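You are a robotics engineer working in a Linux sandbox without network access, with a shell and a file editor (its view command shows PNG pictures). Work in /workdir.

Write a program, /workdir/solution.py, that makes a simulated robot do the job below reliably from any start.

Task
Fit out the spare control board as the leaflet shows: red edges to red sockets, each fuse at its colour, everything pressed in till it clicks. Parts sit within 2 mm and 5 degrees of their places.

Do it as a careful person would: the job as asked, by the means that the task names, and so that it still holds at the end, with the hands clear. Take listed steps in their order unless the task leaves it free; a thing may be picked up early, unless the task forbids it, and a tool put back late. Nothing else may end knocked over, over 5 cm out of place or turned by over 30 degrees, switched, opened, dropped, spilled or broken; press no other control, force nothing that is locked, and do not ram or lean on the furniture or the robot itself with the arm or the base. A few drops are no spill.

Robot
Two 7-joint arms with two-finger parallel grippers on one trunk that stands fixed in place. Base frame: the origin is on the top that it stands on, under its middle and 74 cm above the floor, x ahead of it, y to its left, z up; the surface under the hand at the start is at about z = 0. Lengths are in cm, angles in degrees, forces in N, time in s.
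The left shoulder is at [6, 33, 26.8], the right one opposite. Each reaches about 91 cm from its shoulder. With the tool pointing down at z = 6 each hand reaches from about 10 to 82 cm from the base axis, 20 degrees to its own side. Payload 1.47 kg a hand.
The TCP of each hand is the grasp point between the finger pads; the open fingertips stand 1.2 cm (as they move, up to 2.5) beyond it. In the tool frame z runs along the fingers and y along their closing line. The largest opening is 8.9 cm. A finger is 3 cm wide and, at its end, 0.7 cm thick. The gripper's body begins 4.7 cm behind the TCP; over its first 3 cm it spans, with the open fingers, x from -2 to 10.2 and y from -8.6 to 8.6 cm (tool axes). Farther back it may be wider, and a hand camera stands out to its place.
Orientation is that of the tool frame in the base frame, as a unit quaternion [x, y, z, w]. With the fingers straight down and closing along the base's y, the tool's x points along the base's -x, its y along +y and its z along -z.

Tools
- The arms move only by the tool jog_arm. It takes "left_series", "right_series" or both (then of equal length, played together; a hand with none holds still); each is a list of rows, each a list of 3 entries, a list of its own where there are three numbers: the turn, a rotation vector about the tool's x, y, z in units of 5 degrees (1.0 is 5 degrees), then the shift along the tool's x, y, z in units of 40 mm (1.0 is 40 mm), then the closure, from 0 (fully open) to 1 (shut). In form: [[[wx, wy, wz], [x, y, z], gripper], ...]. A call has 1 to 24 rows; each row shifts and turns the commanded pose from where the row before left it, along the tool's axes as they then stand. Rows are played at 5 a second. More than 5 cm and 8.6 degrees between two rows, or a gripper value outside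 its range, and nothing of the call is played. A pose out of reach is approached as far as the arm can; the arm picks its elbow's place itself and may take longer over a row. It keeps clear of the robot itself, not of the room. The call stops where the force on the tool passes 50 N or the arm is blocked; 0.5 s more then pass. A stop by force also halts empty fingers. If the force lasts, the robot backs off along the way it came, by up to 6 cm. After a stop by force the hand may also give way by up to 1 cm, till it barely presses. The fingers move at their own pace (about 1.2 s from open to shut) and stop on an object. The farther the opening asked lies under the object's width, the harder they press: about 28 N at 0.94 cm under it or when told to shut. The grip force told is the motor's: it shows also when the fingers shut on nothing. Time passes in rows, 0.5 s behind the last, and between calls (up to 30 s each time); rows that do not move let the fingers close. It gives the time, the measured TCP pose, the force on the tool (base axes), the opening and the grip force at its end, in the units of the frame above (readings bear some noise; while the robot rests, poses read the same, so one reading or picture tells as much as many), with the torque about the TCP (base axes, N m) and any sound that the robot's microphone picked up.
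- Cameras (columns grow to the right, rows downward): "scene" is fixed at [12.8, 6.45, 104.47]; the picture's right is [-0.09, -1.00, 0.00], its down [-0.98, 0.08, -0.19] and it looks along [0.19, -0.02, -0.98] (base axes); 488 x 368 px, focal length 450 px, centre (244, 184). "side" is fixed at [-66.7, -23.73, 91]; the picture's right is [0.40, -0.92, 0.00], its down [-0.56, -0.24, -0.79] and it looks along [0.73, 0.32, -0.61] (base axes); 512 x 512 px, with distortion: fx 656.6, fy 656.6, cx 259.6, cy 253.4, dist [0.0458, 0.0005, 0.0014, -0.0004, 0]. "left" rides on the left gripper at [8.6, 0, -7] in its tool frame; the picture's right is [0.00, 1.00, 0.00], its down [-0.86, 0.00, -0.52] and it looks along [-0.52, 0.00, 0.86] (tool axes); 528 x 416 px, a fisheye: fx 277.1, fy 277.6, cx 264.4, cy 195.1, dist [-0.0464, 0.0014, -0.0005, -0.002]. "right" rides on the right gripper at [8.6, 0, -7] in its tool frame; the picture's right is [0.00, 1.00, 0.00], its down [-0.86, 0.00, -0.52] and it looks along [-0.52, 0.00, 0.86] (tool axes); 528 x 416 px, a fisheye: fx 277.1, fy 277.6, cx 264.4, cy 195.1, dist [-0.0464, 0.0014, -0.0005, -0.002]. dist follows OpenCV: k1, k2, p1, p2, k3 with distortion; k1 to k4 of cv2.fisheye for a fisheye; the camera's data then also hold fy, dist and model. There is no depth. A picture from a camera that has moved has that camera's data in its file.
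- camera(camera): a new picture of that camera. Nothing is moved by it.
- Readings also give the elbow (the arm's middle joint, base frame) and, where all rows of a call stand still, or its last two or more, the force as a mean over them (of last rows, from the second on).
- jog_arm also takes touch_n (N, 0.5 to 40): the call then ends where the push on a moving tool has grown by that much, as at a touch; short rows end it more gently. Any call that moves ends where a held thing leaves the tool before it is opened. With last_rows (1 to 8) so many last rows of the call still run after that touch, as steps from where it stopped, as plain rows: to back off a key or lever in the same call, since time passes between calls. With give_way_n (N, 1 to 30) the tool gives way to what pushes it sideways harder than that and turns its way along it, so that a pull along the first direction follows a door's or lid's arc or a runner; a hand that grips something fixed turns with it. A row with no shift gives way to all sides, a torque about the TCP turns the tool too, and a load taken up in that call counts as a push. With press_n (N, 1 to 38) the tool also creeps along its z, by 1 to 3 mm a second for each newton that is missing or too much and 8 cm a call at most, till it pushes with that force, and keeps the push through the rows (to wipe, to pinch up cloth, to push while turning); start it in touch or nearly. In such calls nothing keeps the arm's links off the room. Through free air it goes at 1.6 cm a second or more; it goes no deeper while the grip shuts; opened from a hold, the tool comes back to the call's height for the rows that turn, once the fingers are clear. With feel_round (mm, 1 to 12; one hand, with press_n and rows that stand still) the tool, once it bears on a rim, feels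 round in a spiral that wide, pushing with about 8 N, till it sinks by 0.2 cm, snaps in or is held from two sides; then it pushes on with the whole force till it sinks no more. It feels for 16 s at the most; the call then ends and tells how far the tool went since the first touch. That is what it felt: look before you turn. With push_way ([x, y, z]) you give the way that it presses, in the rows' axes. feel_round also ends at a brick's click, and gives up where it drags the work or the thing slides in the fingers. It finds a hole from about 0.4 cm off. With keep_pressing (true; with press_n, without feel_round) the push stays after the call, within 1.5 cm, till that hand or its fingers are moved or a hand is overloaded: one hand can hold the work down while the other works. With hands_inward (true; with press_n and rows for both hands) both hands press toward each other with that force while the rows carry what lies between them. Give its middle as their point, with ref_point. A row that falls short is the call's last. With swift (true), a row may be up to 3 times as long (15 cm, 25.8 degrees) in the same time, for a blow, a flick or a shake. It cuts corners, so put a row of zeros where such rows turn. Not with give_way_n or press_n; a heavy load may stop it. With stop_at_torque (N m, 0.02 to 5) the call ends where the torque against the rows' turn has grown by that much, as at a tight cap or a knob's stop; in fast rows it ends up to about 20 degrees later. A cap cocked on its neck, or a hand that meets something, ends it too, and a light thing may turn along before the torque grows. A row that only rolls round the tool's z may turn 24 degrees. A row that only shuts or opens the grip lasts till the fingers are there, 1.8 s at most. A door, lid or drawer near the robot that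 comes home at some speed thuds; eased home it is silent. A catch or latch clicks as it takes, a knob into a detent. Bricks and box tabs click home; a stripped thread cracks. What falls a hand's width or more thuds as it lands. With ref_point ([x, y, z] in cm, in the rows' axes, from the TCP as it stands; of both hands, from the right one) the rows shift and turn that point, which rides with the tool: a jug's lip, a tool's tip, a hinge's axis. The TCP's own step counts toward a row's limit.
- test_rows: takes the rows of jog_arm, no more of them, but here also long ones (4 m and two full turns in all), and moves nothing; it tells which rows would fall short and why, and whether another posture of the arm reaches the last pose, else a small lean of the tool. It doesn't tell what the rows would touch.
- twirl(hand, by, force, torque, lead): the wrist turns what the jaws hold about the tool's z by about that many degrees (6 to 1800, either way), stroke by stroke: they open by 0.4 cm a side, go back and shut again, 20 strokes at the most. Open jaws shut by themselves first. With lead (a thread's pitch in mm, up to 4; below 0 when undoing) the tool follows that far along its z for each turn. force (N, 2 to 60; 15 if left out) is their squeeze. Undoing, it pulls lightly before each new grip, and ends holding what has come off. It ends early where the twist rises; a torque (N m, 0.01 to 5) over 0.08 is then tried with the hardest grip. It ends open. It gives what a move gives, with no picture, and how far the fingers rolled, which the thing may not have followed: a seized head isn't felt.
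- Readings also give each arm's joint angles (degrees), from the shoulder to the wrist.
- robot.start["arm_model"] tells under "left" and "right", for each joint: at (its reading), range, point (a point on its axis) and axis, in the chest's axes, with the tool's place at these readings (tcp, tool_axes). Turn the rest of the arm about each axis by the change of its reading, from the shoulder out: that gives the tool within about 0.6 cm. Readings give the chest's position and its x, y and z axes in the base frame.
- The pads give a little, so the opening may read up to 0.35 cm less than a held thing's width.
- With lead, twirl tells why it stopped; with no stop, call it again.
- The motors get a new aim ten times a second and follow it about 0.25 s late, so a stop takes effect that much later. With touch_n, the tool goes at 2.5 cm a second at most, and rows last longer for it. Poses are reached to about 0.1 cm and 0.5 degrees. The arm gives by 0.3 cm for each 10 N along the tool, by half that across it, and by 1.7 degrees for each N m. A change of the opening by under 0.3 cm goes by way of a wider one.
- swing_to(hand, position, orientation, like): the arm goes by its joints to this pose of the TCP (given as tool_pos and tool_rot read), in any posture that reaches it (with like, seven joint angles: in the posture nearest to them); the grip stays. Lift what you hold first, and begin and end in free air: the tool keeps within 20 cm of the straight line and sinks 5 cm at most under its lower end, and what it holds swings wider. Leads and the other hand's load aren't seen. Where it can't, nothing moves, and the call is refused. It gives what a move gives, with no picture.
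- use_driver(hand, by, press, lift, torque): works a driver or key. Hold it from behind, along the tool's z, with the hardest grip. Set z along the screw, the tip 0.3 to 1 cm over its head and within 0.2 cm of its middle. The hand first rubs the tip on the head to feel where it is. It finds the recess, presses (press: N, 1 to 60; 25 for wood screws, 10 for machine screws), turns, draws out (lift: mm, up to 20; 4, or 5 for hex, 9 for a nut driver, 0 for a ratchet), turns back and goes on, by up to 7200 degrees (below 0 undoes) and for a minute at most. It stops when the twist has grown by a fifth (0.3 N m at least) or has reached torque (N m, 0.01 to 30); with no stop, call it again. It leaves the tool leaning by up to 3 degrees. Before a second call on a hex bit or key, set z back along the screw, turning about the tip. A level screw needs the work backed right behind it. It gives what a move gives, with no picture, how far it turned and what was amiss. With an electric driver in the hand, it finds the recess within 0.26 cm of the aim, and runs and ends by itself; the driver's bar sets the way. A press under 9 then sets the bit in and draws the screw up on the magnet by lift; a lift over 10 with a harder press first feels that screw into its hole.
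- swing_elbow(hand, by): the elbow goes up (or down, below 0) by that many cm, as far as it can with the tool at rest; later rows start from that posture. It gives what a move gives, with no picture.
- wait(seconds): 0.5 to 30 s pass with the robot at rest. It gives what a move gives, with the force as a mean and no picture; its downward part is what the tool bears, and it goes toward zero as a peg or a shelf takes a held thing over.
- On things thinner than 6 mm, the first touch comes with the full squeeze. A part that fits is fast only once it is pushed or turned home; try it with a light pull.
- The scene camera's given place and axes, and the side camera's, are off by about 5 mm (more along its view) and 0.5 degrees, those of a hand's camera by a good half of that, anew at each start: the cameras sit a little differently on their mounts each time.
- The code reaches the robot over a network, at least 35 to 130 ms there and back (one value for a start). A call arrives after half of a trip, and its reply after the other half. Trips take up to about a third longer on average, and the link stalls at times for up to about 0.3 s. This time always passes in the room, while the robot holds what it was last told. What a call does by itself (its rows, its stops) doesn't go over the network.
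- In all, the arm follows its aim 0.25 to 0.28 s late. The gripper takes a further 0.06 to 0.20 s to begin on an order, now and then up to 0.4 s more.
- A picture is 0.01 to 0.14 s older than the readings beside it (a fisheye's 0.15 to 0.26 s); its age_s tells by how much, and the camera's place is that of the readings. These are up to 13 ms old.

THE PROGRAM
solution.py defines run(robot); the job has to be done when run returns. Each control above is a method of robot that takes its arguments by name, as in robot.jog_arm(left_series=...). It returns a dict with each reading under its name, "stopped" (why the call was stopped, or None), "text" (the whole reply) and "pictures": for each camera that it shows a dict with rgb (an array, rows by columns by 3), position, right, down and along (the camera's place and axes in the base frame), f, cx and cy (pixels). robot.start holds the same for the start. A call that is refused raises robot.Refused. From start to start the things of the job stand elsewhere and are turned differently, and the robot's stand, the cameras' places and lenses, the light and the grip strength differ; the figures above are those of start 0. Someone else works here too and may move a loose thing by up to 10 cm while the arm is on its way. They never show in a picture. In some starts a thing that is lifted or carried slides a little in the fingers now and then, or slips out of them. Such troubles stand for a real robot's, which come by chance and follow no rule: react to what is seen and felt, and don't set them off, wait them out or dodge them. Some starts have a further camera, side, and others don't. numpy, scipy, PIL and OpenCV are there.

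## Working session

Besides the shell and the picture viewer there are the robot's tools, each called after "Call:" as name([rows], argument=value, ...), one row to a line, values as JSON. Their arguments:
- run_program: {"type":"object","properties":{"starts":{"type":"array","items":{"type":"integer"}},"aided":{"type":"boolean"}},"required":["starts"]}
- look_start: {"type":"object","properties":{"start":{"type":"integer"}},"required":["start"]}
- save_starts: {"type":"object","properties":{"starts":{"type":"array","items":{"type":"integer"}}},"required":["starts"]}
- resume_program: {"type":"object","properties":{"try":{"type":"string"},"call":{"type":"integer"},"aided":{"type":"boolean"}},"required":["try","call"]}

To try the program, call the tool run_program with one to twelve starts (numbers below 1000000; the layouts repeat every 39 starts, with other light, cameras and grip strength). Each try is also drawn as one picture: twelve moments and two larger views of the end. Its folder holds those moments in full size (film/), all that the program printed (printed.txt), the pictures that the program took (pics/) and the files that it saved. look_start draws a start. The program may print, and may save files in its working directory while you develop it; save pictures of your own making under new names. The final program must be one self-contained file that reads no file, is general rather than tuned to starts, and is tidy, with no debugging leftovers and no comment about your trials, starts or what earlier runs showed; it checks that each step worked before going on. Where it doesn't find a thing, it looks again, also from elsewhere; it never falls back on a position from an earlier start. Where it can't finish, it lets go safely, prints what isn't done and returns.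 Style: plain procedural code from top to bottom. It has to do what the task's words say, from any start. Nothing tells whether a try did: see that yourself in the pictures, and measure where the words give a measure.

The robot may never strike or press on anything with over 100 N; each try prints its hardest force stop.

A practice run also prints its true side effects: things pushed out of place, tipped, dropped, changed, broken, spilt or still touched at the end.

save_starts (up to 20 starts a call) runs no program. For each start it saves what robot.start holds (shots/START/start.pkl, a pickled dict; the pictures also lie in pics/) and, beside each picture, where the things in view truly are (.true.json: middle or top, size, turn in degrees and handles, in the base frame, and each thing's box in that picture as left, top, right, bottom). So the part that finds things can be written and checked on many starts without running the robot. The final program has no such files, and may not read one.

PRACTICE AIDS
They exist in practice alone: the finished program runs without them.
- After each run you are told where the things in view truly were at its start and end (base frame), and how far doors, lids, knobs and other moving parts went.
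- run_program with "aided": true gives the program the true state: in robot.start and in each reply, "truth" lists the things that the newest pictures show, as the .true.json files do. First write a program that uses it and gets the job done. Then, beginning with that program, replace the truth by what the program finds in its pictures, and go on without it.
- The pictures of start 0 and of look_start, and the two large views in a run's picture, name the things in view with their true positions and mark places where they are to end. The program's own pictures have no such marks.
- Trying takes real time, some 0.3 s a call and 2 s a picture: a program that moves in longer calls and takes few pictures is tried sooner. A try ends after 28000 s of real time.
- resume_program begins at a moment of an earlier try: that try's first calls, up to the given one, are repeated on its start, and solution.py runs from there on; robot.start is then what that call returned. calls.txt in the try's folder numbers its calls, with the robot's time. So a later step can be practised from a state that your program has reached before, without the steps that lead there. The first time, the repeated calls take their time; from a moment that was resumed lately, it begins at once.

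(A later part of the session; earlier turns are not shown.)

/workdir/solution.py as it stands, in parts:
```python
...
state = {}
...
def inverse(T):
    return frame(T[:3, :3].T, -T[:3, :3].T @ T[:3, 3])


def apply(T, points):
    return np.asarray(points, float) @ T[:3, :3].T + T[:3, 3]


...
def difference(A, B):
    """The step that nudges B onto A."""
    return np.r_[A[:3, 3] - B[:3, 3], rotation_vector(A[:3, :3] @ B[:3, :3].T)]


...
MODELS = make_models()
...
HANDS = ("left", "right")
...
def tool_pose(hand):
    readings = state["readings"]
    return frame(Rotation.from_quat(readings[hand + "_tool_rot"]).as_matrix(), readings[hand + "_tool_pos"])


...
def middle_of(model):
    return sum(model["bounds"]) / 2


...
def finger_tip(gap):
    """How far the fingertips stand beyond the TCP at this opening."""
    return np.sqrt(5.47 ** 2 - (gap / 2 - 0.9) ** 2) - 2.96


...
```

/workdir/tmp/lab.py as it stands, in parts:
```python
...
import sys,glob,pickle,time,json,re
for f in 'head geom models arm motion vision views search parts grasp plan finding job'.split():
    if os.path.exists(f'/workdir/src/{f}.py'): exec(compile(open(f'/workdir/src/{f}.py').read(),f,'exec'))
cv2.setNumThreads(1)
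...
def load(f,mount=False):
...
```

```bash
cd /workdir && ls runs/010_start5/pics | grep png | head -12; python - <<'E'
import pickle,cv2,numpy as np,glob
d=pickle.load(open('/workdir/runs/010_start5/v000_left_pivot.pkl','rb'))
for f in sorted(glob.glob('/workdir/runs/010_start5/pics/*left.png'))[:3]:
    im=cv2.imread(f)[:,:,::-1]; print(f,np.abs(im.astype(int)-d['pic']['rgb']).max())
print({k:v for k,v in d['pic'].items() if k!='rgb'})
E
cat > src/dev.py <<'E'
import pickle, copy
np.set_printoptions(precision=2, suppress=True, linewidth=250)
DEV={'n':0,'t0':time.time(),'truth':[]}
def log(*a):
    with open('log.txt','a') as f: print(*a,file=f)
def deg(d): return np.r_[d[:3],np.degrees(d[3:])]
def onb(p): return apply(inverse(state['board']),p) if state.get('board') is not None else np.array(p)
def vs(j): return 'sh %.2f fi %.2f hue %.2f lead %.2f g %d %s'%(j['share'],j['fine'],j['hue'],j['lead'],j['gain'],'GOOD' if j['good'] else 'bad')
def ps(kind,T):
    c=apply(T,middle_of(MODELS[kind])); s=f"{kind} {onb(c)} up {T[2,:3]}"
    th=[t for t in DEV['truth'] if t['name'].split()[-1]==kind.split()[-1]]
    if th:
        t=min(th,key=lambda t:np.linalg.norm(c-t['centre']))
        if np.linalg.norm(c-t['centre'])<3: s+=f" [err {c-t['centre']} tilt {t['tilt']}]"
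    return s
def trace(name,a,r):
    if name in('ranked',): return
    if name=='refused': log('REFUSED',a,r)
    elif name=='picture':
        DEV['n']+=1
        keep={k:copy.deepcopy(state.get(k)) for k in('board','mount','leaflet','holders','parts','held','camera_in_tool','parking','walls')}
        pickle.dump(dict(pic={k:v for k,v in a.items() if k!='rgb'},cam=r['name'],state=keep,readings={k:v for k,v in state['readings'].items() if k not in('pictures','text','arm_model','truth')}),open(f"v{DEV['n']:03d}.pkl",'wb'))
        log(f"  pic {DEV['n']} {r['name']}")
    elif name in('swing_to','jog_arm'):
        h=a.get('hand') or ('left' if 'left_series' in a else 'right')
        log('    ',name[:3],h[0],'t',r['clock'],onb(r[h+'_tool_pos']),'lean %.0f'%np.degrees(np.arccos(-tool_pose(h)[2,2])),'gap',r[h+'_finger_gap'],'F',r[h+'_wrist_force'],('dq %.0f'%np.abs(np.array(r[h+'_joint angles'])-a['like']).max()) if 'like' in a else '',
            ('STOP '+r['stopped'][:140]) if r['stopped'] else '',('HEARD '+str(r['heard'])) if r.get('heard') else '','real %.0f'%(time.time()-DEV['t0']))
    elif name=='board': log('board score %.2f'%a,[round(f[1],2) for f in r])
    elif name=='holder': log('holder score %.2f'%a,[round(f[2],2) for f in r],onb(r[0][1][:3,3]),{h:deg(difference(state['mount'][h],np.eye(4))) for h in HANDS})
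    elif name=='identify': log('  identify at',onb(a[1]),a[2].round(1),ps(a[0],r[0]),vs(r[1]))
    elif name=='refit': log('  refit',ps(a['kind'],r[0]),'moved',deg(difference(r[0],a['pose'])),vs(r[1]))
    elif name=='plan':
        ln=lambda T:round(np.degrees(np.arccos(-T[2,2])))*(1 if T[2,0]>0 else -1); m=r
        log('PLAN',ps(a['kind'],a['pose']),'None' if m is None else f"{'FIT' if m['fitting'] else 'down'} {m['hand']} cost {m['cost']:.2f} grip {m['solid']},{m['axis']} lean {ln(a['pose']@m['tool'])} -> {ln(m['goal']@m['tool'])} tip {apply(m['tool'],[0,0,finger_tip(m['width'])])} short {m['short']:.2f} to {onb(m['goal'][:3,3])}")
    elif name in('at grasp','pushed'): log('  '+name,'tool off',np.kron(np.eye(2),state['board'][:3,:3].T)@deg(difference(state['tool'][a],r)))
    elif name=='over seat': log('  over seat: tool off',np.kron(np.eye(2),state['board'][:3,:3].T)@deg(difference(state['tool'][a],r[0])),'board seen',deg(difference(r[1],state['board'])))
    elif name=='held': log('  held change',deg(difference(r[0],a['in_hand'])),'slid %.2f'%r[1],vs(r[2]))
    elif name=='seated': log('SEATED?',ps(a['kind'],a['pose']),'side %.2f height %.2f angle %.1f'%r[:3],vs(r[3]))
    else: log(name,a,r)
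_run=run
def run(robot):
    cam=robot.camera
    def note(r):
        th=r.get('truth'); th=th['things'] if isinstance(th,dict) else th
        if th is not None: DEV['truth']=th
        return r
    class Wrapped:
        start=robot.start; Refused=robot.Refused
        def camera(self,**k): return note(robot.camera(**k))
        def __getattr__(self,n): return getattr(robot,n)
    try: _run(Wrapped())
    except Exception:
        import traceback; log(traceback.format_exc()); raise
E
cat > mk.py <<'E'
import sys,re
FILES='head geom models arm motion vision views search parts grasp plan finding job'.split()
final='final' in sys.argv
src=''.join(open(f'/workdir/src/{f}.py').read().rstrip()+'\n\n\n' for f in FILES+([] if final else ['dev']+sys.argv[1:]))
if final: src=re.sub(r'^ *trace\(.*\)\n','',src,flags=re.M).rstrip()+'\n'
open('/workdir/solution.py','w').write(src); compile(src,'s','exec'); print(len(src.splitlines()),'lines')
E
python mk.py; python -m pyflakes solution.py 2>&1 | head
```

```text
000_left.png
000_right.png
000_scene.png
000_side.png
002_left.png
004_right.png
014_left.png
016_left.png
019_left.png
021_left.png
025_left.png
029_left.png
/workdir/runs/010_start5/pics/000_left.png 191
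/workdir/runs/010_start5/pics/002_left.png 0
/workdir/runs/010_start5/pics/014_left.png 205
{'position': array([22.91, 29.27, 46.2 ]), 'right': array([-8.0e-04,  1.0e+00,  1.8e-03]), 'down': array([ 9.978e-01,  9.000e-04, -6.640e-02]), 'along': array([-0.0664,  0.0017, -0.9978]), 'f': 277.1, 'cx': 264.4, 'cy': 195.1, 'fy': 277.6, 'dist': array([-0.0464,  0.0014, -0.0005, -0.002 ]), 'model': 'fisheye', 'age_s': 0.192}
2120 lines
python3.13: No module named pyflakes
```

Call:
run_program(starts=[0,36,7,2], aided=true)

```text
start 0: the program crashed; ended at 156 s after 86 calls; force stops 0; side effects: none; picture: runs/011_start0/film.png
truly, at the start (base frame, cm): axis driver middle [43.5, 8.3, 1.1], turned -58.0 degrees; axis driver middle [45.8, 23.6, 1.7], turned 96.0 degrees; axis driver middle [39.4, 32.9, 1.1], turned -125.0 degrees; axis driver middle [22.0, 18.4, 1.1], turned 117.0 degrees; extruder driver middle [56.2, 22.2, 1.1], turned -82.0 degrees; blade fuse middle [23.9, -17.9, 0.3], turned -15.0 degrees; blade fuse middle [20.1, -19.7, 0.3], turned -130.0 degrees; blade fuse middle [21.9, -5.1, 0.7], turned 121.0 degrees; host module middle [37.6, -0.4, 1.0], turned 65.0 degrees; radio module middle [19.8, 25.8, 0.7], turned 1.0 degrees; terminal block middle [29.8, -5.8, 1.1], turned -139.0 degrees; fan bridge middle [30.7, 37.0, 2.0], turned -116.0 degrees; driver holder middle [51.3, 30.1, 0.7], turned -135.0 degrees; leaflet middle [56.1, -5.2, 13.3], turned -135.0 degrees; module holder middle [20.0, 0.9, 0.7], turned -142.0 degrees
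truly, at the end (base frame, cm): axis driver middle [43.5, 8.3, 1.1], turned -58.0 degrees; axis driver middle [49.1, 13.2, 1.0], turned 97.0 degrees; axis driver middle [39.4, 32.9, 1.1], turned -125.0 degrees; axis driver middle [22.0, 18.4, 1.1], turned 117.0 degrees; extruder driver middle [56.2, 22.2, 1.1], turned -82.0 degrees; blade fuse middle [23.9, -17.9, 0.3], turned -15.0 degrees; blade fuse middle [20.1, -19.7, 0.3], turned -130.0 degrees; blade fuse middle [21.9, -5.1, 0.7], turned 121.0 degrees; host module middle [37.6, -0.4, 1.0], turned 65.0 degrees; radio module middle [19.8, 25.8, 0.7], turned 1.0 degrees; terminal block middle [29.8, -5.8, 1.1], turned -139.0 degrees; fan bridge middle [30.7, 37.0, 2.0], turned -116.0 degrees; driver holder middle [51.3, 30.1, 0.7], turned -135.0 degrees; leaflet middle [-9.3, -67.1, 13.3], turned -135.0 degrees; leaflet middle [57.2, -6.4, 13.3], turned -134.0 degrees; slotted rail middle [-14.8, -51.6, 1.0], turned -135.0 degrees
Traceback (most recent call last):
  File "solution.py", line 2116, in run
    try: _run(Wrapped())
         ~~~~^^^^^^^^^^^
  File "solution.py", line 2057, in run
    if not fit_part(*step):
           ~~~~~~~~^^^^^^^
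  File "solution.py", line 2030, in fit_part
    elif carry(part, move, rim):
         ~~~~~^^^^^^^^^^^^^^^^^
  File "solution.py", line 1994, in carry
    if not pick(part, move):
           ~~~~^^^^^^^^^^^^
  File "solution.py", line 1841, in pick
    if stopped or not refit(part, [look(hand)], spread):
                      ~~~~~^^^^^^^^^^^^^^^^^^^^^^^^^^^^
  File "solution.py", line 1672, in refit
    T = settled(kind, T)
  File "solution.py", line 1664, in settled
    free = separation(poses, model, ground).min(1) > -0.015
           ~~~~~~~~~~~~~~~~~~~~~~~~~~~~~~~~~~~~^^^
ValueError: zero-size array to reduction operation minimum which has no identity

start 36: the program crashed; ended at 600 s after 277 calls; force stops 1, the hardest at 65 N; side effects: none; picture: runs/011_start36/film.png
truly, at the start (base frame, cm): axis driver middle [49.2, 24.7, 1.1], turned 132.0 degrees; axis driver middle [43.0, 47.4, 0.7], turned -133.0 degrees; axis driver middle [58.3, 28.5, 1.1], turned 166.0 degrees; axis driver middle [34.8, -6.5, 1.1], turned -23.0 degrees; extruder driver middle [56.0, 16.2, 1.1], turned 103.0 degrees; blade fuse middle [16.7, 4.6, 0.9], turned -72.0 degrees; blade fuse middle [22.6, -8.3, 0.3], turned -130.0 degrees; blade fuse middle [34.5, 2.7, 0.3], turned 29.0 degrees; host module middle [16.4, 15.2, 1.0], turned 113.0 degrees; radio module middle [29.8, 22.7, 1.0], turned 46.0 degrees; terminal block middle [8.1, 3.1, 1.1], turned 122.0 degrees; fan bridge middle [43.0, 7.0, 2.0], turned -143.0 degrees; leaflet middle [56.1, -5.2, 13.3], turned -135.0 degrees; module holder middle [20.2, 1.9, 0.7], turned -134.0 degrees
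truly, at the end (base frame, cm): axis driver middle [40.2, 19.0, 2.9], turned -135.0 degrees; axis driver middle [37.2, 16.0, 2.9], turned -135.0 degrees; axis driver middle [38.7, 17.5, 2.9], turned -135.0 degrees; axis driver middle [35.7, 14.5, 2.9], turned -135.0 degrees; extruder driver middle [55.0, 22.0, 1.0], turned -72.0 degrees; blade fuse middle [16.7, 4.6, 0.9], turned -72.0 degrees; blade fuse middle [22.6, -8.3, 0.3], turned -130.0 degrees; blade fuse middle [34.5, 2.7, 0.3], turned 29.0 degrees; host module middle [16.4, 15.2, 1.0], turned 113.0 degrees; radio module middle [29.8, 22.7, 1.0], turned 46.0 degrees; fan bridge middle [43.0, 7.0, 2.0], turned -143.0 degrees; leaflet middle [56.1, -5.2, 13.3], turned -135.0 degrees; driver holder middle [39.8, 37.8, 0.7], turned -114.0 degrees; leaflet middle [-9.3, -67.1, 13.3], turned -135.0 degrees; slotted rail middle [-14.8, -51.6, 1.0], turned -135.0 degrees; round spacer middle [-15.9, -43.5, 0.5], turned -135.0 degrees
solution.py:2091: RuntimeWarning: invalid value encountered in arccos
  log('    ',name[:3],h[0],'t',r['clock'],onb(r[h+'_tool_pos']),'lean %.0f'%np.degrees(np.arccos(-tool_pose(h)[2,2])),'gap',r[h+'_finger_gap'],'F',r[h+'_wrist_force'],('dq %.0f'%np.abs(np.array(r[h+'_joint angles'])-a['like']).max()) if 'like' in a else '',
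Traceback (most recent call last):
  File "solution.py", line 2116, in run
    try: _run(Wrapped())
         ~~~~^^^^^^^^^^^
  File "solution.py", line 2057, in run
    if not fit_part(*step):
           ~~~~~~~~^^^^^^^
  File "solution.py", line 2030, in fit_part
    elif carry(part, move, rim):
         ~~~~~^^^^^^^^^^^^^^^^^
  File "solution.py", line 1994, in carry
    if not pick(part, move):
           ~~~~^^^^^^^^^^^^
  File "solution.py", line 1841, in pick
    if stopped or not refit(part, [look(hand)], spread):
                      ~~~~~^^^^^^^^^^^^^^^^^^^^^^^^^^^^
  File "solution.py", line 1672, in refit
    T = settled(kind, T)
  File "solution.py", line 1664, in settled
    free = separation(poses, model, ground).min(1) > -0.015
           ~~~~~~~~~~~~~~~~~~~~~~~~~~~~~~~~~~~~^^^
ValueError: zero-size array to reduction operation minimum which has no identity

start 7: the program crashed; ended at 377 s after 217 calls; force stops 1, the hardest at 50 N; side effects: none; picture: runs/011_start7/film.png
truly, at the start (base frame, cm): axis driver middle [19.4, 17.2, 1.1], turned -78.0 degrees; axis driver middle [29.9, 33.9, 1.7], turned -40.0 degrees; axis driver middle [26.9, 54.5, 1.1], turned 126.0 degrees; axis driver middle [23.3, 42.6, 1.7], turned -45.0 degrees; extruder driver middle [18.8, 42.8, 1.1], turned -53.0 degrees; blade fuse middle [45.7, -7.3, 0.3], turned 49.0 degrees; blade fuse middle [27.1, -12.1, 0.3], turned 26.0 degrees; blade fuse middle [36.7, 7.9, 0.5], turned 129.0 degrees; host module middle [13.8, -4.5, 1.0], turned 45.0 degrees; radio module middle [25.4, 3.1, 1.3], turned -78.0 degrees; terminal block middle [14.9, 3.3, 1.1], turned 15.0 degrees; fan bridge middle [40.0, 37.9, 2.0], turned 108.0 degrees; module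 holder middle [30.5, 0.2, 0.7], turned -88.0 degrees; leaflet middle [56.8, 23.8, 13.3], turned -90.0 degrees; driver holder middle [28.4, 42.3, 0.7], turned -88.0 degrees
truly, at the end (base frame, cm): axis driver middle [19.4, 17.2, 1.1], turned -78.0 degrees; axis driver middle [29.9, 33.9, 1.7], turned -40.0 degrees; axis driver middle [30.0, 26.8, 2.9], turned -90.0 degrees; axis driver middle [34.9, 44.0, 1.0], turned 140.0 degrees; extruder driver middle [18.8, 42.8, 1.1], turned -53.0 degrees; blade fuse middle [45.7, -7.3, 0.3], turned 49.0 degrees; blade fuse middle [27.1, -12.1, 0.3], turned 26.0 degrees; blade fuse middle [36.7, 7.9, 0.5], turned 129.0 degrees; host module middle [13.8, -4.5, 1.0], turned 45.0 degrees; radio module middle [25.4, 3.1, 1.3], turned -78.0 degrees; terminal block middle [14.9, 3.3, 1.1], turned 15.0 degrees; fan bridge middle [40.3, 38.2, 2.0], turned 110.0 degrees; driver holder middle [28.4, 42.3, 0.7], turned -88.0 degrees; leaflet middle [59.2, 23.7, 13.3], turned -93.0 degrees
Traceback (most recent call last):
  File "solution.py", line 2116, in run
    try: _run(Wrapped())
         ~~~~^^^^^^^^^^^
  File "solution.py", line 2057, in run
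    if not fit_part(*step):
           ~~~~~~~~^^^^^^^
  File "solution.py", line 2030, in fit_part
    elif carry(part, move, rim):
         ~~~~~^^^^^^^^^^^^^^^^^
  File "solution.py", line 1994, in carry
    if not pick(part, move):
           ~~~~^^^^^^^^^^^^
  File "solution.py", line 1841, in pick
    if stopped or not refit(part, [look(hand)], spread):
                      ~~~~~^^^^^^^^^^^^^^^^^^^^^^^^^^^^
  File "solution.py", line 1672, in refit
    T = settled(kind, T)
  File "solution.py", line 1664, in settled
    free = separation(poses, model, ground).min(1) > -0.015
           ~~~~~~~~~~~~~~~~~~~~~~~~~~~~~~~~~~~~^^^
ValueError: zero-size array to reduction operation minimum which has no identity

start 2: the program crashed; ended at 166 s after 91 calls; force stops 0; side effects: none; picture: runs/011_start2/film.png
truly, at the start (base frame, cm): axis driver middle [54.4, 18.3, 1.1], turned 34.0 degrees; axis driver middle [35.3, 32.7, 1.1], turned -123.0 degrees; axis driver middle [57.3, 34.2, 0.7], turned 15.0 degrees; axis driver middle [40.0, 5.5, 1.1], turned 170.0 degrees; extruder driver middle [29.6, 27.4, 1.1], turned -131.0 degrees; blade fuse middle [23.8, -7.6, 0.3], turned -105.0 degrees; blade fuse middle [17.3, -13.9, 0.3], turned -43.0 degrees; blade fuse middle [22.8, -11.7, 0.3], turned 75.0 degrees; host module middle [30.2, -5.2, 1.0], turned 83.0 degrees; radio module middle [10.4, 7.3, 0.7], turned -155.0 degrees; terminal block middle [27.0, -16.9, 1.1], turned -149.0 degrees; fan bridge middle [17.3, 17.3, 2.0], turned 157.0 degrees; leaflet middle [53.3, -3.6, 13.3], turned -135.0 degrees; driver holder middle [47.7, 26.5, 0.7], turned -135.0 degrees; module holder middle [17.3, -3.9, 0.7], turned -135.0 degrees
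truly, at the end (base frame, cm): axis driver middle [54.4, 18.3, 1.1], turned 34.0 degrees; axis driver middle [35.3, 32.7, 1.1], turned -123.0 degrees; axis driver middle [57.3, 34.2, 0.7], turned 15.0 degrees; axis driver middle [37.0, 3.3, 0.7], turned 152.0 degrees; extruder driver middle [29.6, 27.4, 1.1], turned -131.0 degrees; blade fuse middle [23.8, -7.6, 0.3], turned -105.0 degrees; blade fuse middle [17.3, -13.9, 0.3], turned -43.0 degrees; blade fuse middle [22.8, -11.7, 0.3], turned 75.0 degrees; host module middle [30.2, -5.2, 1.0], turned 83.0 degrees; radio module middle [10.4, 7.3, 0.7], turned -155.0 degrees; terminal block middle [27.0, -16.9, 1.1], turned -149.0 degrees; fan bridge middle [17.3, 17.3, 2.0], turned 157.0 degrees; leaflet middle [53.3, -3.6, 13.3], turned -135.0 degrees; driver holder middle [47.7, 26.5, 0.7], turned -135.0 degrees; module holder middle [17.3, -3.9, 0.7], turned -135.0 degrees; leaflet middle [-12.8, -70.6, 13.3], turned -135.0 degrees
Traceback (most recent call last):
  File "solution.py", line 2116, in run
    try: _run(Wrapped())
         ~~~~^^^^^^^^^^^
  File "solution.py", line 2057, in run
    if not fit_part(*step):
           ~~~~~~~~^^^^^^^
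  File "solution.py", line 2030, in fit_part
    elif carry(part, move, rim):
         ~~~~~^^^^^^^^^^^^^^^^^
  File "solution.py", line 1994, in carry
    if not pick(part, move):
           ~~~~^^^^^^^^^^^^
  File "solution.py", line 1841, in pick
    if stopped or not refit(part, [look(hand)], spread):
                      ~~~~~^^^^^^^^^^^^^^^^^^^^^^^^^^^^
  File "solution.py", line 1672, in refit
    T = settled(kind, T)
  File "solution.py", line 1664, in settled
    free = separation(poses, model, ground).min(1) > -0.015
           ~~~~~~~~~~~~~~~~~~~~~~~~~~~~~~~~~~~~^^^
ValueError: zero-size array to reduction operation minimum which has no identity
```

```bash
cd /workdir && cut -c1-230 runs/011_start0/log.txt | tail -n +1 | head -150; wc -l src/*.py | tail -30
```

```text
     jog l t 1.9 [33.73 40.42 33.08] lean 35 gap 0.0 F [-0.1, -0.2, -0.3]    real 2
  pic 1 left
     jog r t 4.6 [29.34 -3.48 35.21] lean 35 gap 0.0 F [-0.5, -0.2, 0.6]    real 7
  pic 2 right
board score 0.88 [0.86, 0.78]
     swi r t 11.6 [44.7  14.75 47.45] lean 22 gap 0.0 F [0.2, 0.7, 0.1] dq 30   real 15
     swi r t 13.3 [63.29 34.88 45.93] lean 12 gap 0.0 F [-0.7, 0.2, 0.1] dq 0   real 17
     swi r t 15.2 [89.68 12.73 35.8 ] lean 13 gap 0.0 F [0.5, 0.3, 0.1] dq 0   real 18
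     swi r t 18.1 [86.43 12.09 33.98] lean 0 gap 0.0 F [-0.4, 0.5, -0.3] dq 1   real 20
     swi l t 20.3 [4.01 2.58 9.04] lean 0 gap 0.0 F [-0.2, 0.4, 0.0] dq 0   real 22
  pic 3 left
     swi l t 26.2 [-4.45 -1.81  9.01] lean 0 gap 0.0 F [0.3, 0.4, 0.3] dq 1   real 29
  pic 4 left
     swi l t 29.8 [ 0.58 -2.61  9.95] lean 15 gap 0.0 F [-0.1, 0.2, 0.5] dq 1   real 34
  pic 5 left
     swi l t 33.8 [-23.33 -10.81  19.62] lean 31 gap 0.0 F [-0.9, -0.6, 0.4] dq 0   real 39
  pic 6 left
     swi l t 35.9 [-23.35   8.79  19.56] lean 31 gap 0.0 F [-0.9, 1.0, -0.1] dq 1   real 42
  pic 7 left
     swi l t 38.1 [ 3.79  9.02 19.52] lean 31 gap 0.0 F [-0.1, -0.7, 0.6] dq 1   real 46
  pic 8 left
     swi l t 40.5 [-23.17  -8.3   23.54] lean 27 gap 0.0 F [-0.2, -1.1, 0.4] dq 0   real 50
     swi l t 42.9 [-28.22 -37.18  27.14] lean 20 gap 0.0 F [0.2, -0.2, 0.0] dq 1   real 51
     swi l t 46.0 [ 11.15 -62.71  33.98] lean 0 gap 0.0 F [0.2, -1.2, -0.3] dq 2   real 55
     swi r t 48.3 [83.28 10.26 64.67] lean 57 gap 0.0 F [0.0, 0.0, 0.2] dq 34   real 57
     swi r t 50.0 [73.1  27.28 53.81] lean 20 gap 0.0 F [-0.5, -0.6, 0.8] dq 1   real 58
     swi r t 52.2 [63.36 29.94 57.41] lean 49 gap 0.0 F [0.7, 0.5, -0.5] dq 32   real 60
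REFUSED [  2.94 -15.82  75.26  53.43 -40.37  90.82 -20.67] it found no way there; nothing moved
     swi r t 54.0 [23.58 28.8  45.52] lean 36 gap 0.0 F [0.6, -0.3, -0.4] dq 0   real 62
     swi r t 56.4 [ 3.84  2.84 21.06] lean 0 gap 0.0 F [0.0, 0.4, -0.1] dq 0   real 64
     swi r t 57.6 [3.84 2.89 9.08] lean 0 gap 0.0 F [0.0, -0.4, -0.7] dq 1   real 64
  pic 9 right
     swi r t 61.3 [-1.41  2.27 10.01] lean 15 gap 0.0 F [-0.6, 0.4, -0.4] dq 2   real 70
  pic 10 right
     swi r t 67.7 [-0.24 -2.72 10.02] lean 15 gap 0.0 F [0.3, 0.0, -0.3] dq 3   real 78
  pic 11 right
     swi r t 72.0 [  3.11 -11.75  19.56] lean 31 gap 0.0 F [-0.1, -0.4, 0.1] dq 1   real 84
  pic 12 right
     swi r t 75.4 [25.74 -8.42 19.56] lean 31 gap 0.0 F [0.3, -0.1, 0.1] dq 1   real 89
  pic 13 right
     swi r t 77.9 [24.35 12.82 19.58] lean 31 gap 0.0 F [-0.3, -0.3, 0.2] dq 4   real 93
  pic 14 right
holder score 0.69 [0.48, 0.43, 0.43, 0.66] [21.42  0.9   0.01] {'left': array([ 0.02,  0.1 , -0.11, -0.32,  0.17,  0.11]), 'right': array([-0.22, -0.12,  0.15, -0.14, -0.06, -0.04])}
holder score 0.63 [0.44, 0.66, 0.49, 0.45] [-21.5    2.51   0.01] {'left': array([ 0.02,  0.1 , -0.11, -0.32,  0.17,  0.11]), 'right': array([-0.22, -0.12,  0.15, -0.14, -0.06, -0.04])}
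     swi r t 83.9 [-14.63   3.29   9.26] lean 15 gap 0.0 F [-0.5, -0.3, -0.6] dq 0   real 102
  pic 15 right
     swi r t 87.4 [-11.88   4.86   8.88] lean 0 gap 0.0 F [-0.3, 1.0, -0.4] dq 2   real 107
  pic 16 right
  identify at [-12.8    3.4    0.71] [4.2 2.8 0.  0.  0.1 0.9 0.3 0.  0. ] axis driver [-12.99   3.23   1.71] up [0.   0.01 1.  ] [err [-0.06  0.03  0.  ] tilt 0] sh 0.87 fi 0.67 hue 0.93 lead 0.82 g 365 GOOD
  refit axis driver [-13.01   3.24   1.66] up [0. 0. 1.] [err [-0.04  0.04 -0.05] tilt 0] moved [ 0.03  0.   -0.05  0.07 -0.53  0.1 ] sh 0.87 fi 0.65 hue 0.93 lead 0.83 g 367 GOOD
PLAN axis driver [-13.01   3.24   1.66] up [0. 0. 1.] [err [-0.04  0.04 -0.05] tilt 0] FIT left cost 0.84 grip 1,1 lean -1 -> -1 tip [-0.26  0.    1.35] short 0.00 to [-5.7  2.5  1.8]
     swi r t 92.9 [-16.94  20.84  49.54] lean 44 gap 0.0 F [0.0, -0.4, -0.3] dq 1   real 115
     swi r t 94.2 [ 4.6  26.11 88.64] lean 85 gap 0.0 F [-1.0, -0.1, -0.8] dq 3   real 117
     swi r t 95.9 [32.11 23.84 88.53] lean 83 gap 0.0 F [-0.8, 1.1, 0.6] dq 0   real 118
     swi r t 98.2 [64.75 19.76 89.23] lean 80 gap 0.0 F [0.6, -1.1, 0.4] dq 1   real 119
     swi r t 100.6 [81.66 29.73 65.73] lean 40 gap 0.0 F [-0.2, 0.2, 0.5] dq 0   real 121
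     swi r t 102.1 [86.25 11.97 33.93] lean 0 gap 0.0 F [-0.5, -0.3, 0.2] dq 1   real 122
     swi l t 105.1 [-28.24 -43.35  22.4 ] lean 0 gap 0.0 F [-0.2, 0.3, -0.3] dq 0   real 124
     swi l t 108.1 [-12.92   3.33   9.94] lean 0 gap 0.0 F [0.3, -0.2, -0.6] dq 4   real 127
     jog l t 110.0 [-12.86   3.38   9.94] lean 0 gap 2.2 F [0.5, 0.5, 0.2]    real 128
     jog l t 111.2 [-12.99   3.39   8.43] lean 0 gap 2.2 F [-0.5, 0.2, -0.5]    real 129
  pic 17 left
  refit axis driver [-13.04   3.28   1.62] up [0. 0. 1.] [err [ 0.01  0.03 -0.09] tilt 0] moved [ 0.04 -0.01 -0.04  0.07  0.09  0.38] sh 0.88 fi 0.80 hue 0.93 lead 0.56 g 398 GOOD
     jog l t 113.9 [-12.82   3.47   5.4 ] lean 1 gap 2.2 F [-0.1, 0.0, -0.4]    real 132
  pic 18 left
  refit axis driver [-13.02   3.28   1.63] up [0. 0. 1.] [err [ 0.    0.02 -0.08] tilt 0] moved [-0.   -0.02  0.01 -0.04 -0.   -0.36] sh 0.95 fi 0.89 hue 0.93 lead 0.48 g 587 GOOD
     jog l t 116.7 [-12.93   3.59   4.26] lean 1 gap 2.2 F [-0.7, 0.2, 0.7]    real 135
  at grasp tool off [-0.05  0.13 -0.14  0.01  0.01  0.19]
     jog l t 118.1 [-12.94   3.6    4.27] lean 0 gap 1.39 F [-0.5, 0.4, 0.2]    real 137
     jog l t 120.7 [-12.94   3.58   9.3 ] lean 0 gap 1.39 F [-0.2, 0.7, 0.9]    real 139
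     swi l t 123.6 [-7.37  2.51 22.31] lean 59 gap 1.39 F [0.3, -0.1, 0.2] dq 1   real 142
     swi l t 124.6 [-7.39  2.54 10.25] lean 59 gap 1.39 F [0.0, 0.4, -0.4] dq 2   real 143
     jog l t 126.3 [-7.26  2.4   7.41] lean 59 gap 1.39 F [0.0, -0.3, 0.1]    real 145
  pic 19 left
  held change [-0.14  0.01 -0.    0.   21.21 -0.07] slid 0.02 sh 0.84 fi 0.37 hue 0.91 lead -0.42 g 472 bad
  over seat: tool off [ 1.05 -0.13  3.73  0.13 21.   -0.25] board seen [ 0.03 -0.02 -0.01  0.06  0.12 -0.02]
     jog l t 128.6 [-7.69  2.44  6.76] lean 65 gap 1.39 F [0.3, -0.1, 0.8]  STOP stopped in row 3 (left hand): the force on the tool changed by as much as was asked; the commanded pose now lies on the row's line, as far a  real 14
  pic 20 left
  held change [-0.    0.   -0.   -0.06  0.65 -0.01] slid 0.02 sh 0.89 fi 0.38 hue 0.90 lead -0.46 g 324 bad
  over seat: tool off [ 0.6  -0.13  3.07  0.19 15.91 -0.35] board seen [-0.04 -0.08 -0.01  0.11  0.07 -0.06]
     jog l t 130.6 [-7.73  2.49  6.86] lean 65 gap 1.39 F [-0.8, 0.8, 1.0]  STOP stopped in row 2 (left hand): the force on the tool changed by as much as was asked; the commanded pose now lies on the row's line, as far a  real 15
  pic 21 left
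  held change [ 0.   -0.   -0.   -0.03 -0.01  0.01] slid 0.02 sh 0.88 fi 0.38 hue 0.90 lead -0.47 g 311 bad
  over seat: tool off [ 0.58 -0.03  3.17  0.18 15.48  0.13] board seen [-0.01 -0.08 -0.02  0.09  0.06 -0.04]
     jog l t 132.7 [-7.76  2.57  6.9 ] lean 66 gap 1.39 F [0.8, -2.3, 3.4]  STOP stopped in row 2 (left hand): the force on the tool changed by as much as was asked; the commanded pose now lies on the row's line, as far a  real 15
  pic 22 left
  held change [ 0.    0.   -0.   -0.06 -0.01  0.  ] slid 0.02 sh 0.88 fi 0.39 hue 0.91 lead -0.47 g 314 bad
  over seat: tool off [ 0.5   0.02  3.18  0.39 15.44  0.09] board seen [-0.03 -0.06 -0.    0.1   0.06 -0.04]
     jog l t 135.0 [-7.75  2.56  6.89] lean 66 gap 1.39 F [0.2, -0.4, 0.8]    real 161
     jog l t 137.2 [-7.66  2.54 10.86] lean 66 gap 1.39 F [-0.5, -0.3, 0.1]    real 163
     swi l t 139.1 [-4.3  -7.24 12.48] lean 83 gap 1.39 F [-0.3, -0.1, -0.2] dq 1   real 165
     swi l t 140.9 [-11.35   5.38  20.05] lean 81 gap 1.39 F [-0.1, 0.3, 0.2] dq 4   real 167
     swi l t 142.2 [-11.4    5.49   9.75] lean 81 gap 1.39 F [1.0, 0.2, 1.1] dq 4 STOP stopped (left hand): the arm was blocked; the commanded pose is now the measured one  real 168
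     jog l t 143.2 [-11.43   5.45   9.42] lean 81 gap 1.39 F [-0.1, -0.9, 0.8]  STOP stopped in row 2 (left hand): the force on the tool changed by as much as was asked; the commanded pose now lies on the row's line, as far a  rea
  pic 23 left
  held change [ 0.19 -0.   -0.05 -0.1   0.87 -0.06] slid 0.12 sh 0.84 fi 0.65 hue 0.90 lead -0.14 g 384 bad
     jog l t 145.1 [-11.42   5.45   9.42] lean 81 gap 1.39 F [-0.3, 0.6, 0.3]  STOP stopped in row 2 (left hand): the force on the tool changed by as much as was asked; the commanded pose now lies on the row's line, as far a  real
     jog l t 146.1 [-11.43   5.45   9.42] lean 81 gap 2.21 F [-0.2, 0.5, -0.3]    real 173
     jog l t 148.7 [-11.49   5.42  14.47] lean 81 gap 2.21 F [-0.3, 0.3, 0.9]    real 175
PLAN axis driver [-13.04   3.41   8.35] up [-0.01  0.    1.  ] [err [ 0.01 -0.06 -0.25] tilt 78] FIT left cost 0.44 grip 1,1 lean -6 -> -5 tip [-0.25  0.    1.42] short 0.00 to [-5.7  2.5  1.8]
     swi l t 152.2 [-13.03   3.37  21.7 ] lean 6 gap 2.21 F [0.2, -0.4, -1.1] dq 1   real 177
     swi l t 153.2 [-13.11   3.41  16.63] lean 6 gap 2.21 F [-0.5, -0.4, -0.5] dq 1   real 178
     jog l t 153.9 [-13.11   3.42  16.68] lean 6 gap 2.21 F [0.2, 0.8, 0.2]    real 179
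     jog l t 155.1 [-12.94   3.57  15.16] lean 6 gap 2.21 F [-0.4, -0.1, 0.3]    real 179
  pic 24 left
Traceback (most recent call last):
  File "solution.py", line 2116, in run
    try: _run(Wrapped())
         ~~~~^^^^^^^^^^^
  File "solution.py", line 2057, in run
    if not fit_part(*step):
           ~~~~~~~~^^^^^^^
  File "solution.py", line 2030, in fit_part
    elif carry(part, move, rim):
         ~~~~~^^^^^^^^^^^^^^^^^
  File "solution.py", line 1994, in carry
    if not pick(part, move):
           ~~~~^^^^^^^^^^^^
  File "solution.py", line 1841, in pick
    if stopped or not refit(part, [look(hand)], spread):
                      ~~~~~^^^^^^^^^^^^^^^^^^^^^^^^^^^^
  File "solution.py", line 1672, in refit
    T = settled(kind, T)
  File "solution.py", line 1664, in settled
    free = separation(poses, model, ground).min(1) > -0.015
           ~~~~~~~~~~~~~~~~~~~~~~~~~~~~~~~~~~~~^^^
ValueError: zero-size array to reduction operation minimum which has no identity

   252 src/arm.py
    53 src/dev.py
    44 src/dev2.py
    67 src/devlib.py
    24 src/e1.py
    35 src/e2.py
    20 src/e3.py
    30 src/e4.py
    15 src/e5.py
    20 src/e6.py
    26 src/e7.py
    42 src/e8.py
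    32 src/ex.py
   249 src/finding.py
   100 src/geom.py
   107 src/grasp.py
    10 src/head.py
   265 src/job.py
   140 src/models.py
   111 src/motion.py
   216 src/parts.py
   120 src/plan.py
    56 src/pmodels.py
   134 src/search.py
   104 src/views.py
   232 src/vision.py
  2504 total
```

View /workdir/runs/011_start0/film.png

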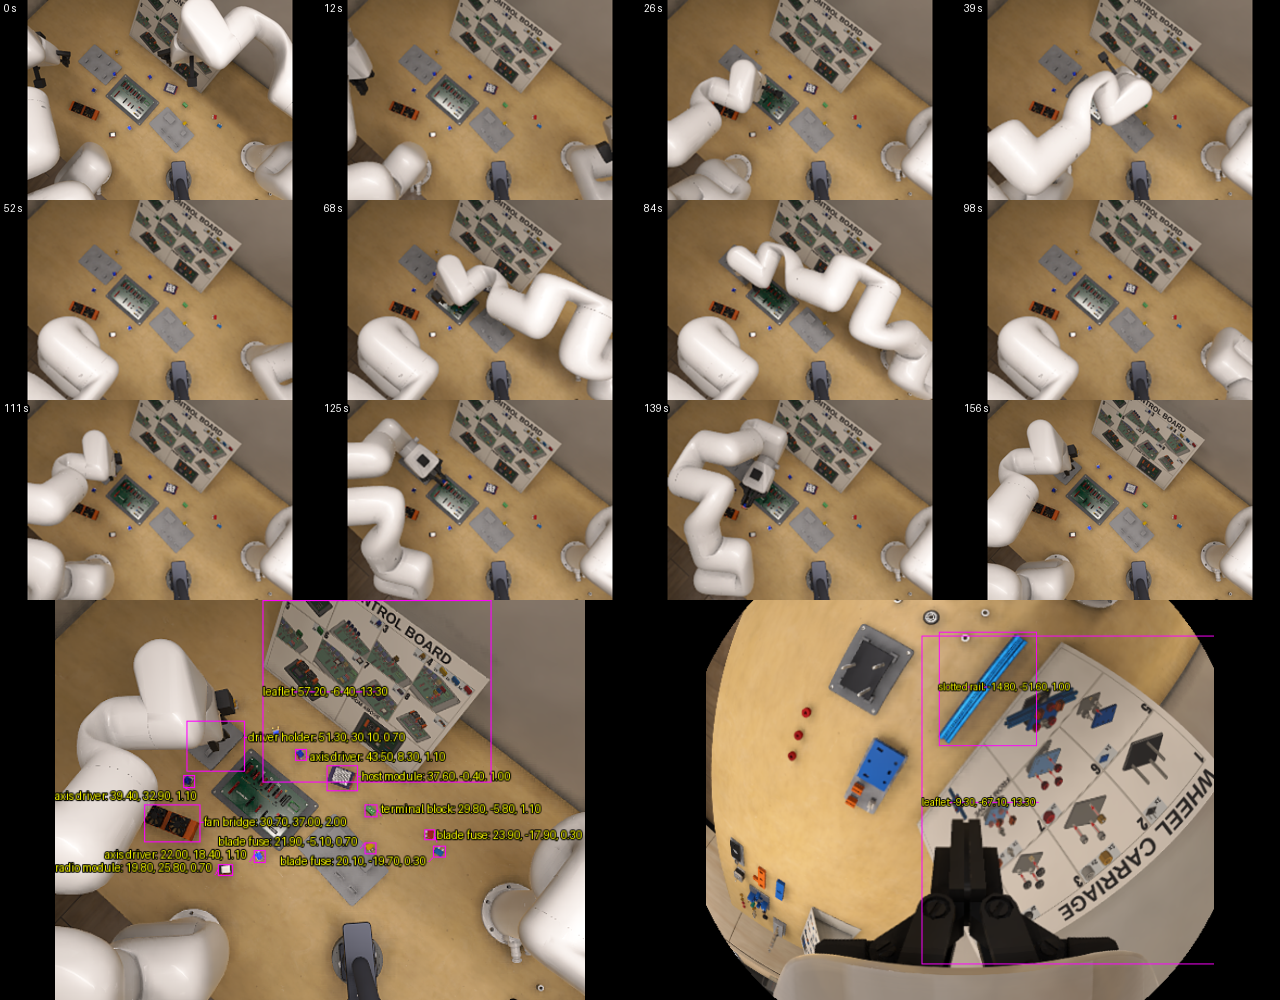

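```bash
cd /workdir && ls runs/011_start0/pics | head -20; ls runs/011_start0/film; cut -c1-210 runs/011_start7/log.txt | grep -n -B3 -A1 -E "STOP stopped \(|REFUSED|dq [0-9][0-9]" | head -120
```

```text
000_left.json
000_left.png
000_right.json
000_right.png
000_scene.json
000_scene.png
000_side.json
000_side.png
002_left.json
002_left.png
004_right.json
004_right.png
013_left.json
013_left.png
016_left.json
016_left.png
018_left.json
018_left.png
021_left.json
021_left.png
00_0s.png
01_12s.png
02_26s.png
03_39s.png
04_52s.png
05_68s.png
06_84s.png
07_98s.png
08_111s.png
09_125s.png
10_139s.png
11_156s.png
77-  held change [ 0.09  0.    0.02  0.06  1.23 -0.02] slid 0.03 sh 0.28 fi 0.22 hue 0.95 lead 0.56 g 7 bad
78-     jog l t 122.4 [-4.66  2.52  6.64] lean 18 gap 1.39 F [0.7, -0.2, -0.2]    real 146
79-     jog l t 124.6 [-4.67  2.5  10.69] lean 18 gap 1.39 F [-0.2, -0.2, -1.0]    real 148
80:REFUSED [ -56.75  -20.47   -1.56  152.1    19.12   57.18 -123.61] it found no way there; nothing moved
81-     swi l t 130.6 [-34.27  -0.97  14.33] lean 18 gap 1.39 F [0.1, 0.2, -0.4] dq 1   real 154
--
202-     jog l t 278.0 [-20.94  -3.39   4.31] lean 1 gap 1.41 F [0.6, -1.2, 0.6]    real 316
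203-     jog l t 280.6 [-21.08  -3.27   9.29] lean 1 gap 1.41 F [-0.2, 0.3, -0.2]    real 318
204-     swi l t 282.2 [-21.05  -3.29  31.31] lean 1 gap 1.41 F [-0.9, -0.6, 0.5] dq 1   real 319
205:REFUSED [ 43.34 -37.42 -31.41 147.8   68.42 -18.44  47.93] it found no way there; nothing moved
206:REFUSED [ 37.84 -36.47 -25.18 148.02  73.33 -19.3   44.24] it found no way there; nothing moved
207:REFUSED [ 37.61 -36.45 -24.92 148.03  73.53 -19.32  44.09] it found no way there; nothing moved
208-     jog l t 283.8 [-21.06  -3.28  31.29] lean 1 gap 1.41 F [-0.1, 0.6, 1.0]    real 322
--
229-     jog l t 309.6 [-20.91  -3.16   9.71] lean 24 gap 1.41 F [-0.2, -0.2, 0.6]    real 348
230-     swi l t 311.1 [-20.9   -3.12  21.76] lean 25 gap 1.41 F [-0.1, 0.2, -0.7] dq 2   real 350
231-     swi l t 312.8 [-21.63  18.69  23.48] lean 42 gap 1.41 F [0.4, -0.9, 0.8] dq 1   real 351
232:REFUSED [ 49.15 -20.01 -26.37 147.56  64.59  -9.19  61.14] it found no way there; nothing moved
233:REFUSED [ 48.65 -22.84 -21.93 147.58  43.45  13.61  79.84] it found no way there; nothing moved
234:REFUSED [ 39.09 -20.14 -12.77 149.84  45.66   7.54  78.76] it found no way there; nothing moved
235-     jog l t 314.4 [-21.61  18.67  23.48] lean 42 gap 1.41 F [0.3, -0.1, -0.4]    real 353
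236-     jog l t 315.2 [-21.61  18.67  23.48] lean 42 gap 1.41 F [0.3, 0.0, 0.4]    real 354
237:REFUSED [ 25.17 -25.06 -20.43 154.89  43.25   8.82  81.9 ] it found no way there; nothing moved
238-     swi l t 317.3 [-20.68  -3.02  10.04] lean 25 gap 1.41 F [-0.3, 0.2, -0.1] dq 2   real 356
--
258-  at grasp tool off [ 0.32 -0.03 -0.1   0.05 -0.35 -0.15]
259-     jog l t 344.6 [-21.12  -3.76   4.78] lean 15 gap 1.38 F [0.6, 0.5, 0.4]    real 387
260-     jog l t 347.1 [-21.06  -3.68   9.78] lean 15 gap 1.38 F [-0.2, -0.1, -0.2]    real 391
261:REFUSED [  4.86  20.77 -23.44 135.84 -90.5   41.87  86.47] it found no way there; nothing moved
262-     jog l t 348.7 [-21.06  -3.68   9.78] lean 15 gap 1.38 F [1.3, 0.7, -0.5]    real 394
263-     jog l t 349.5 [-21.06  -3.68   9.78] lean 15 gap 1.38 F [-0.7, 0.0, 0.4]    real 395
264-     swi l t 351.1 [-21.05  -3.67  31.75] lean 15 gap 1.38 F [-0.1, -0.2, 0.4] dq 1   real 397
265-     swi l t 352.8 [-17.37  22.75  19.73] lean 38 gap 1.38 F [-0.4, 0.1, 0.6] dq 3   real 400
266:     swi l t 354.4 [-16.88  27.05  13.49] lean 35 gap 1.38 F [0.2, 0.5, 0.3] dq 41 STOP stopped (left hand): the force on the tool passed its limit at 50 N (the readings are from after the stop); the commanded 
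267-     jog l t 362.1 [-18.56  11.34   7.94] lean 89 gap 1.38 F [0.3, 0.6, 0.4]  STOP stopped in row 19 (left hand): the force on the tool changed by as much as was asked; the commanded pose now lies on the row's 
```

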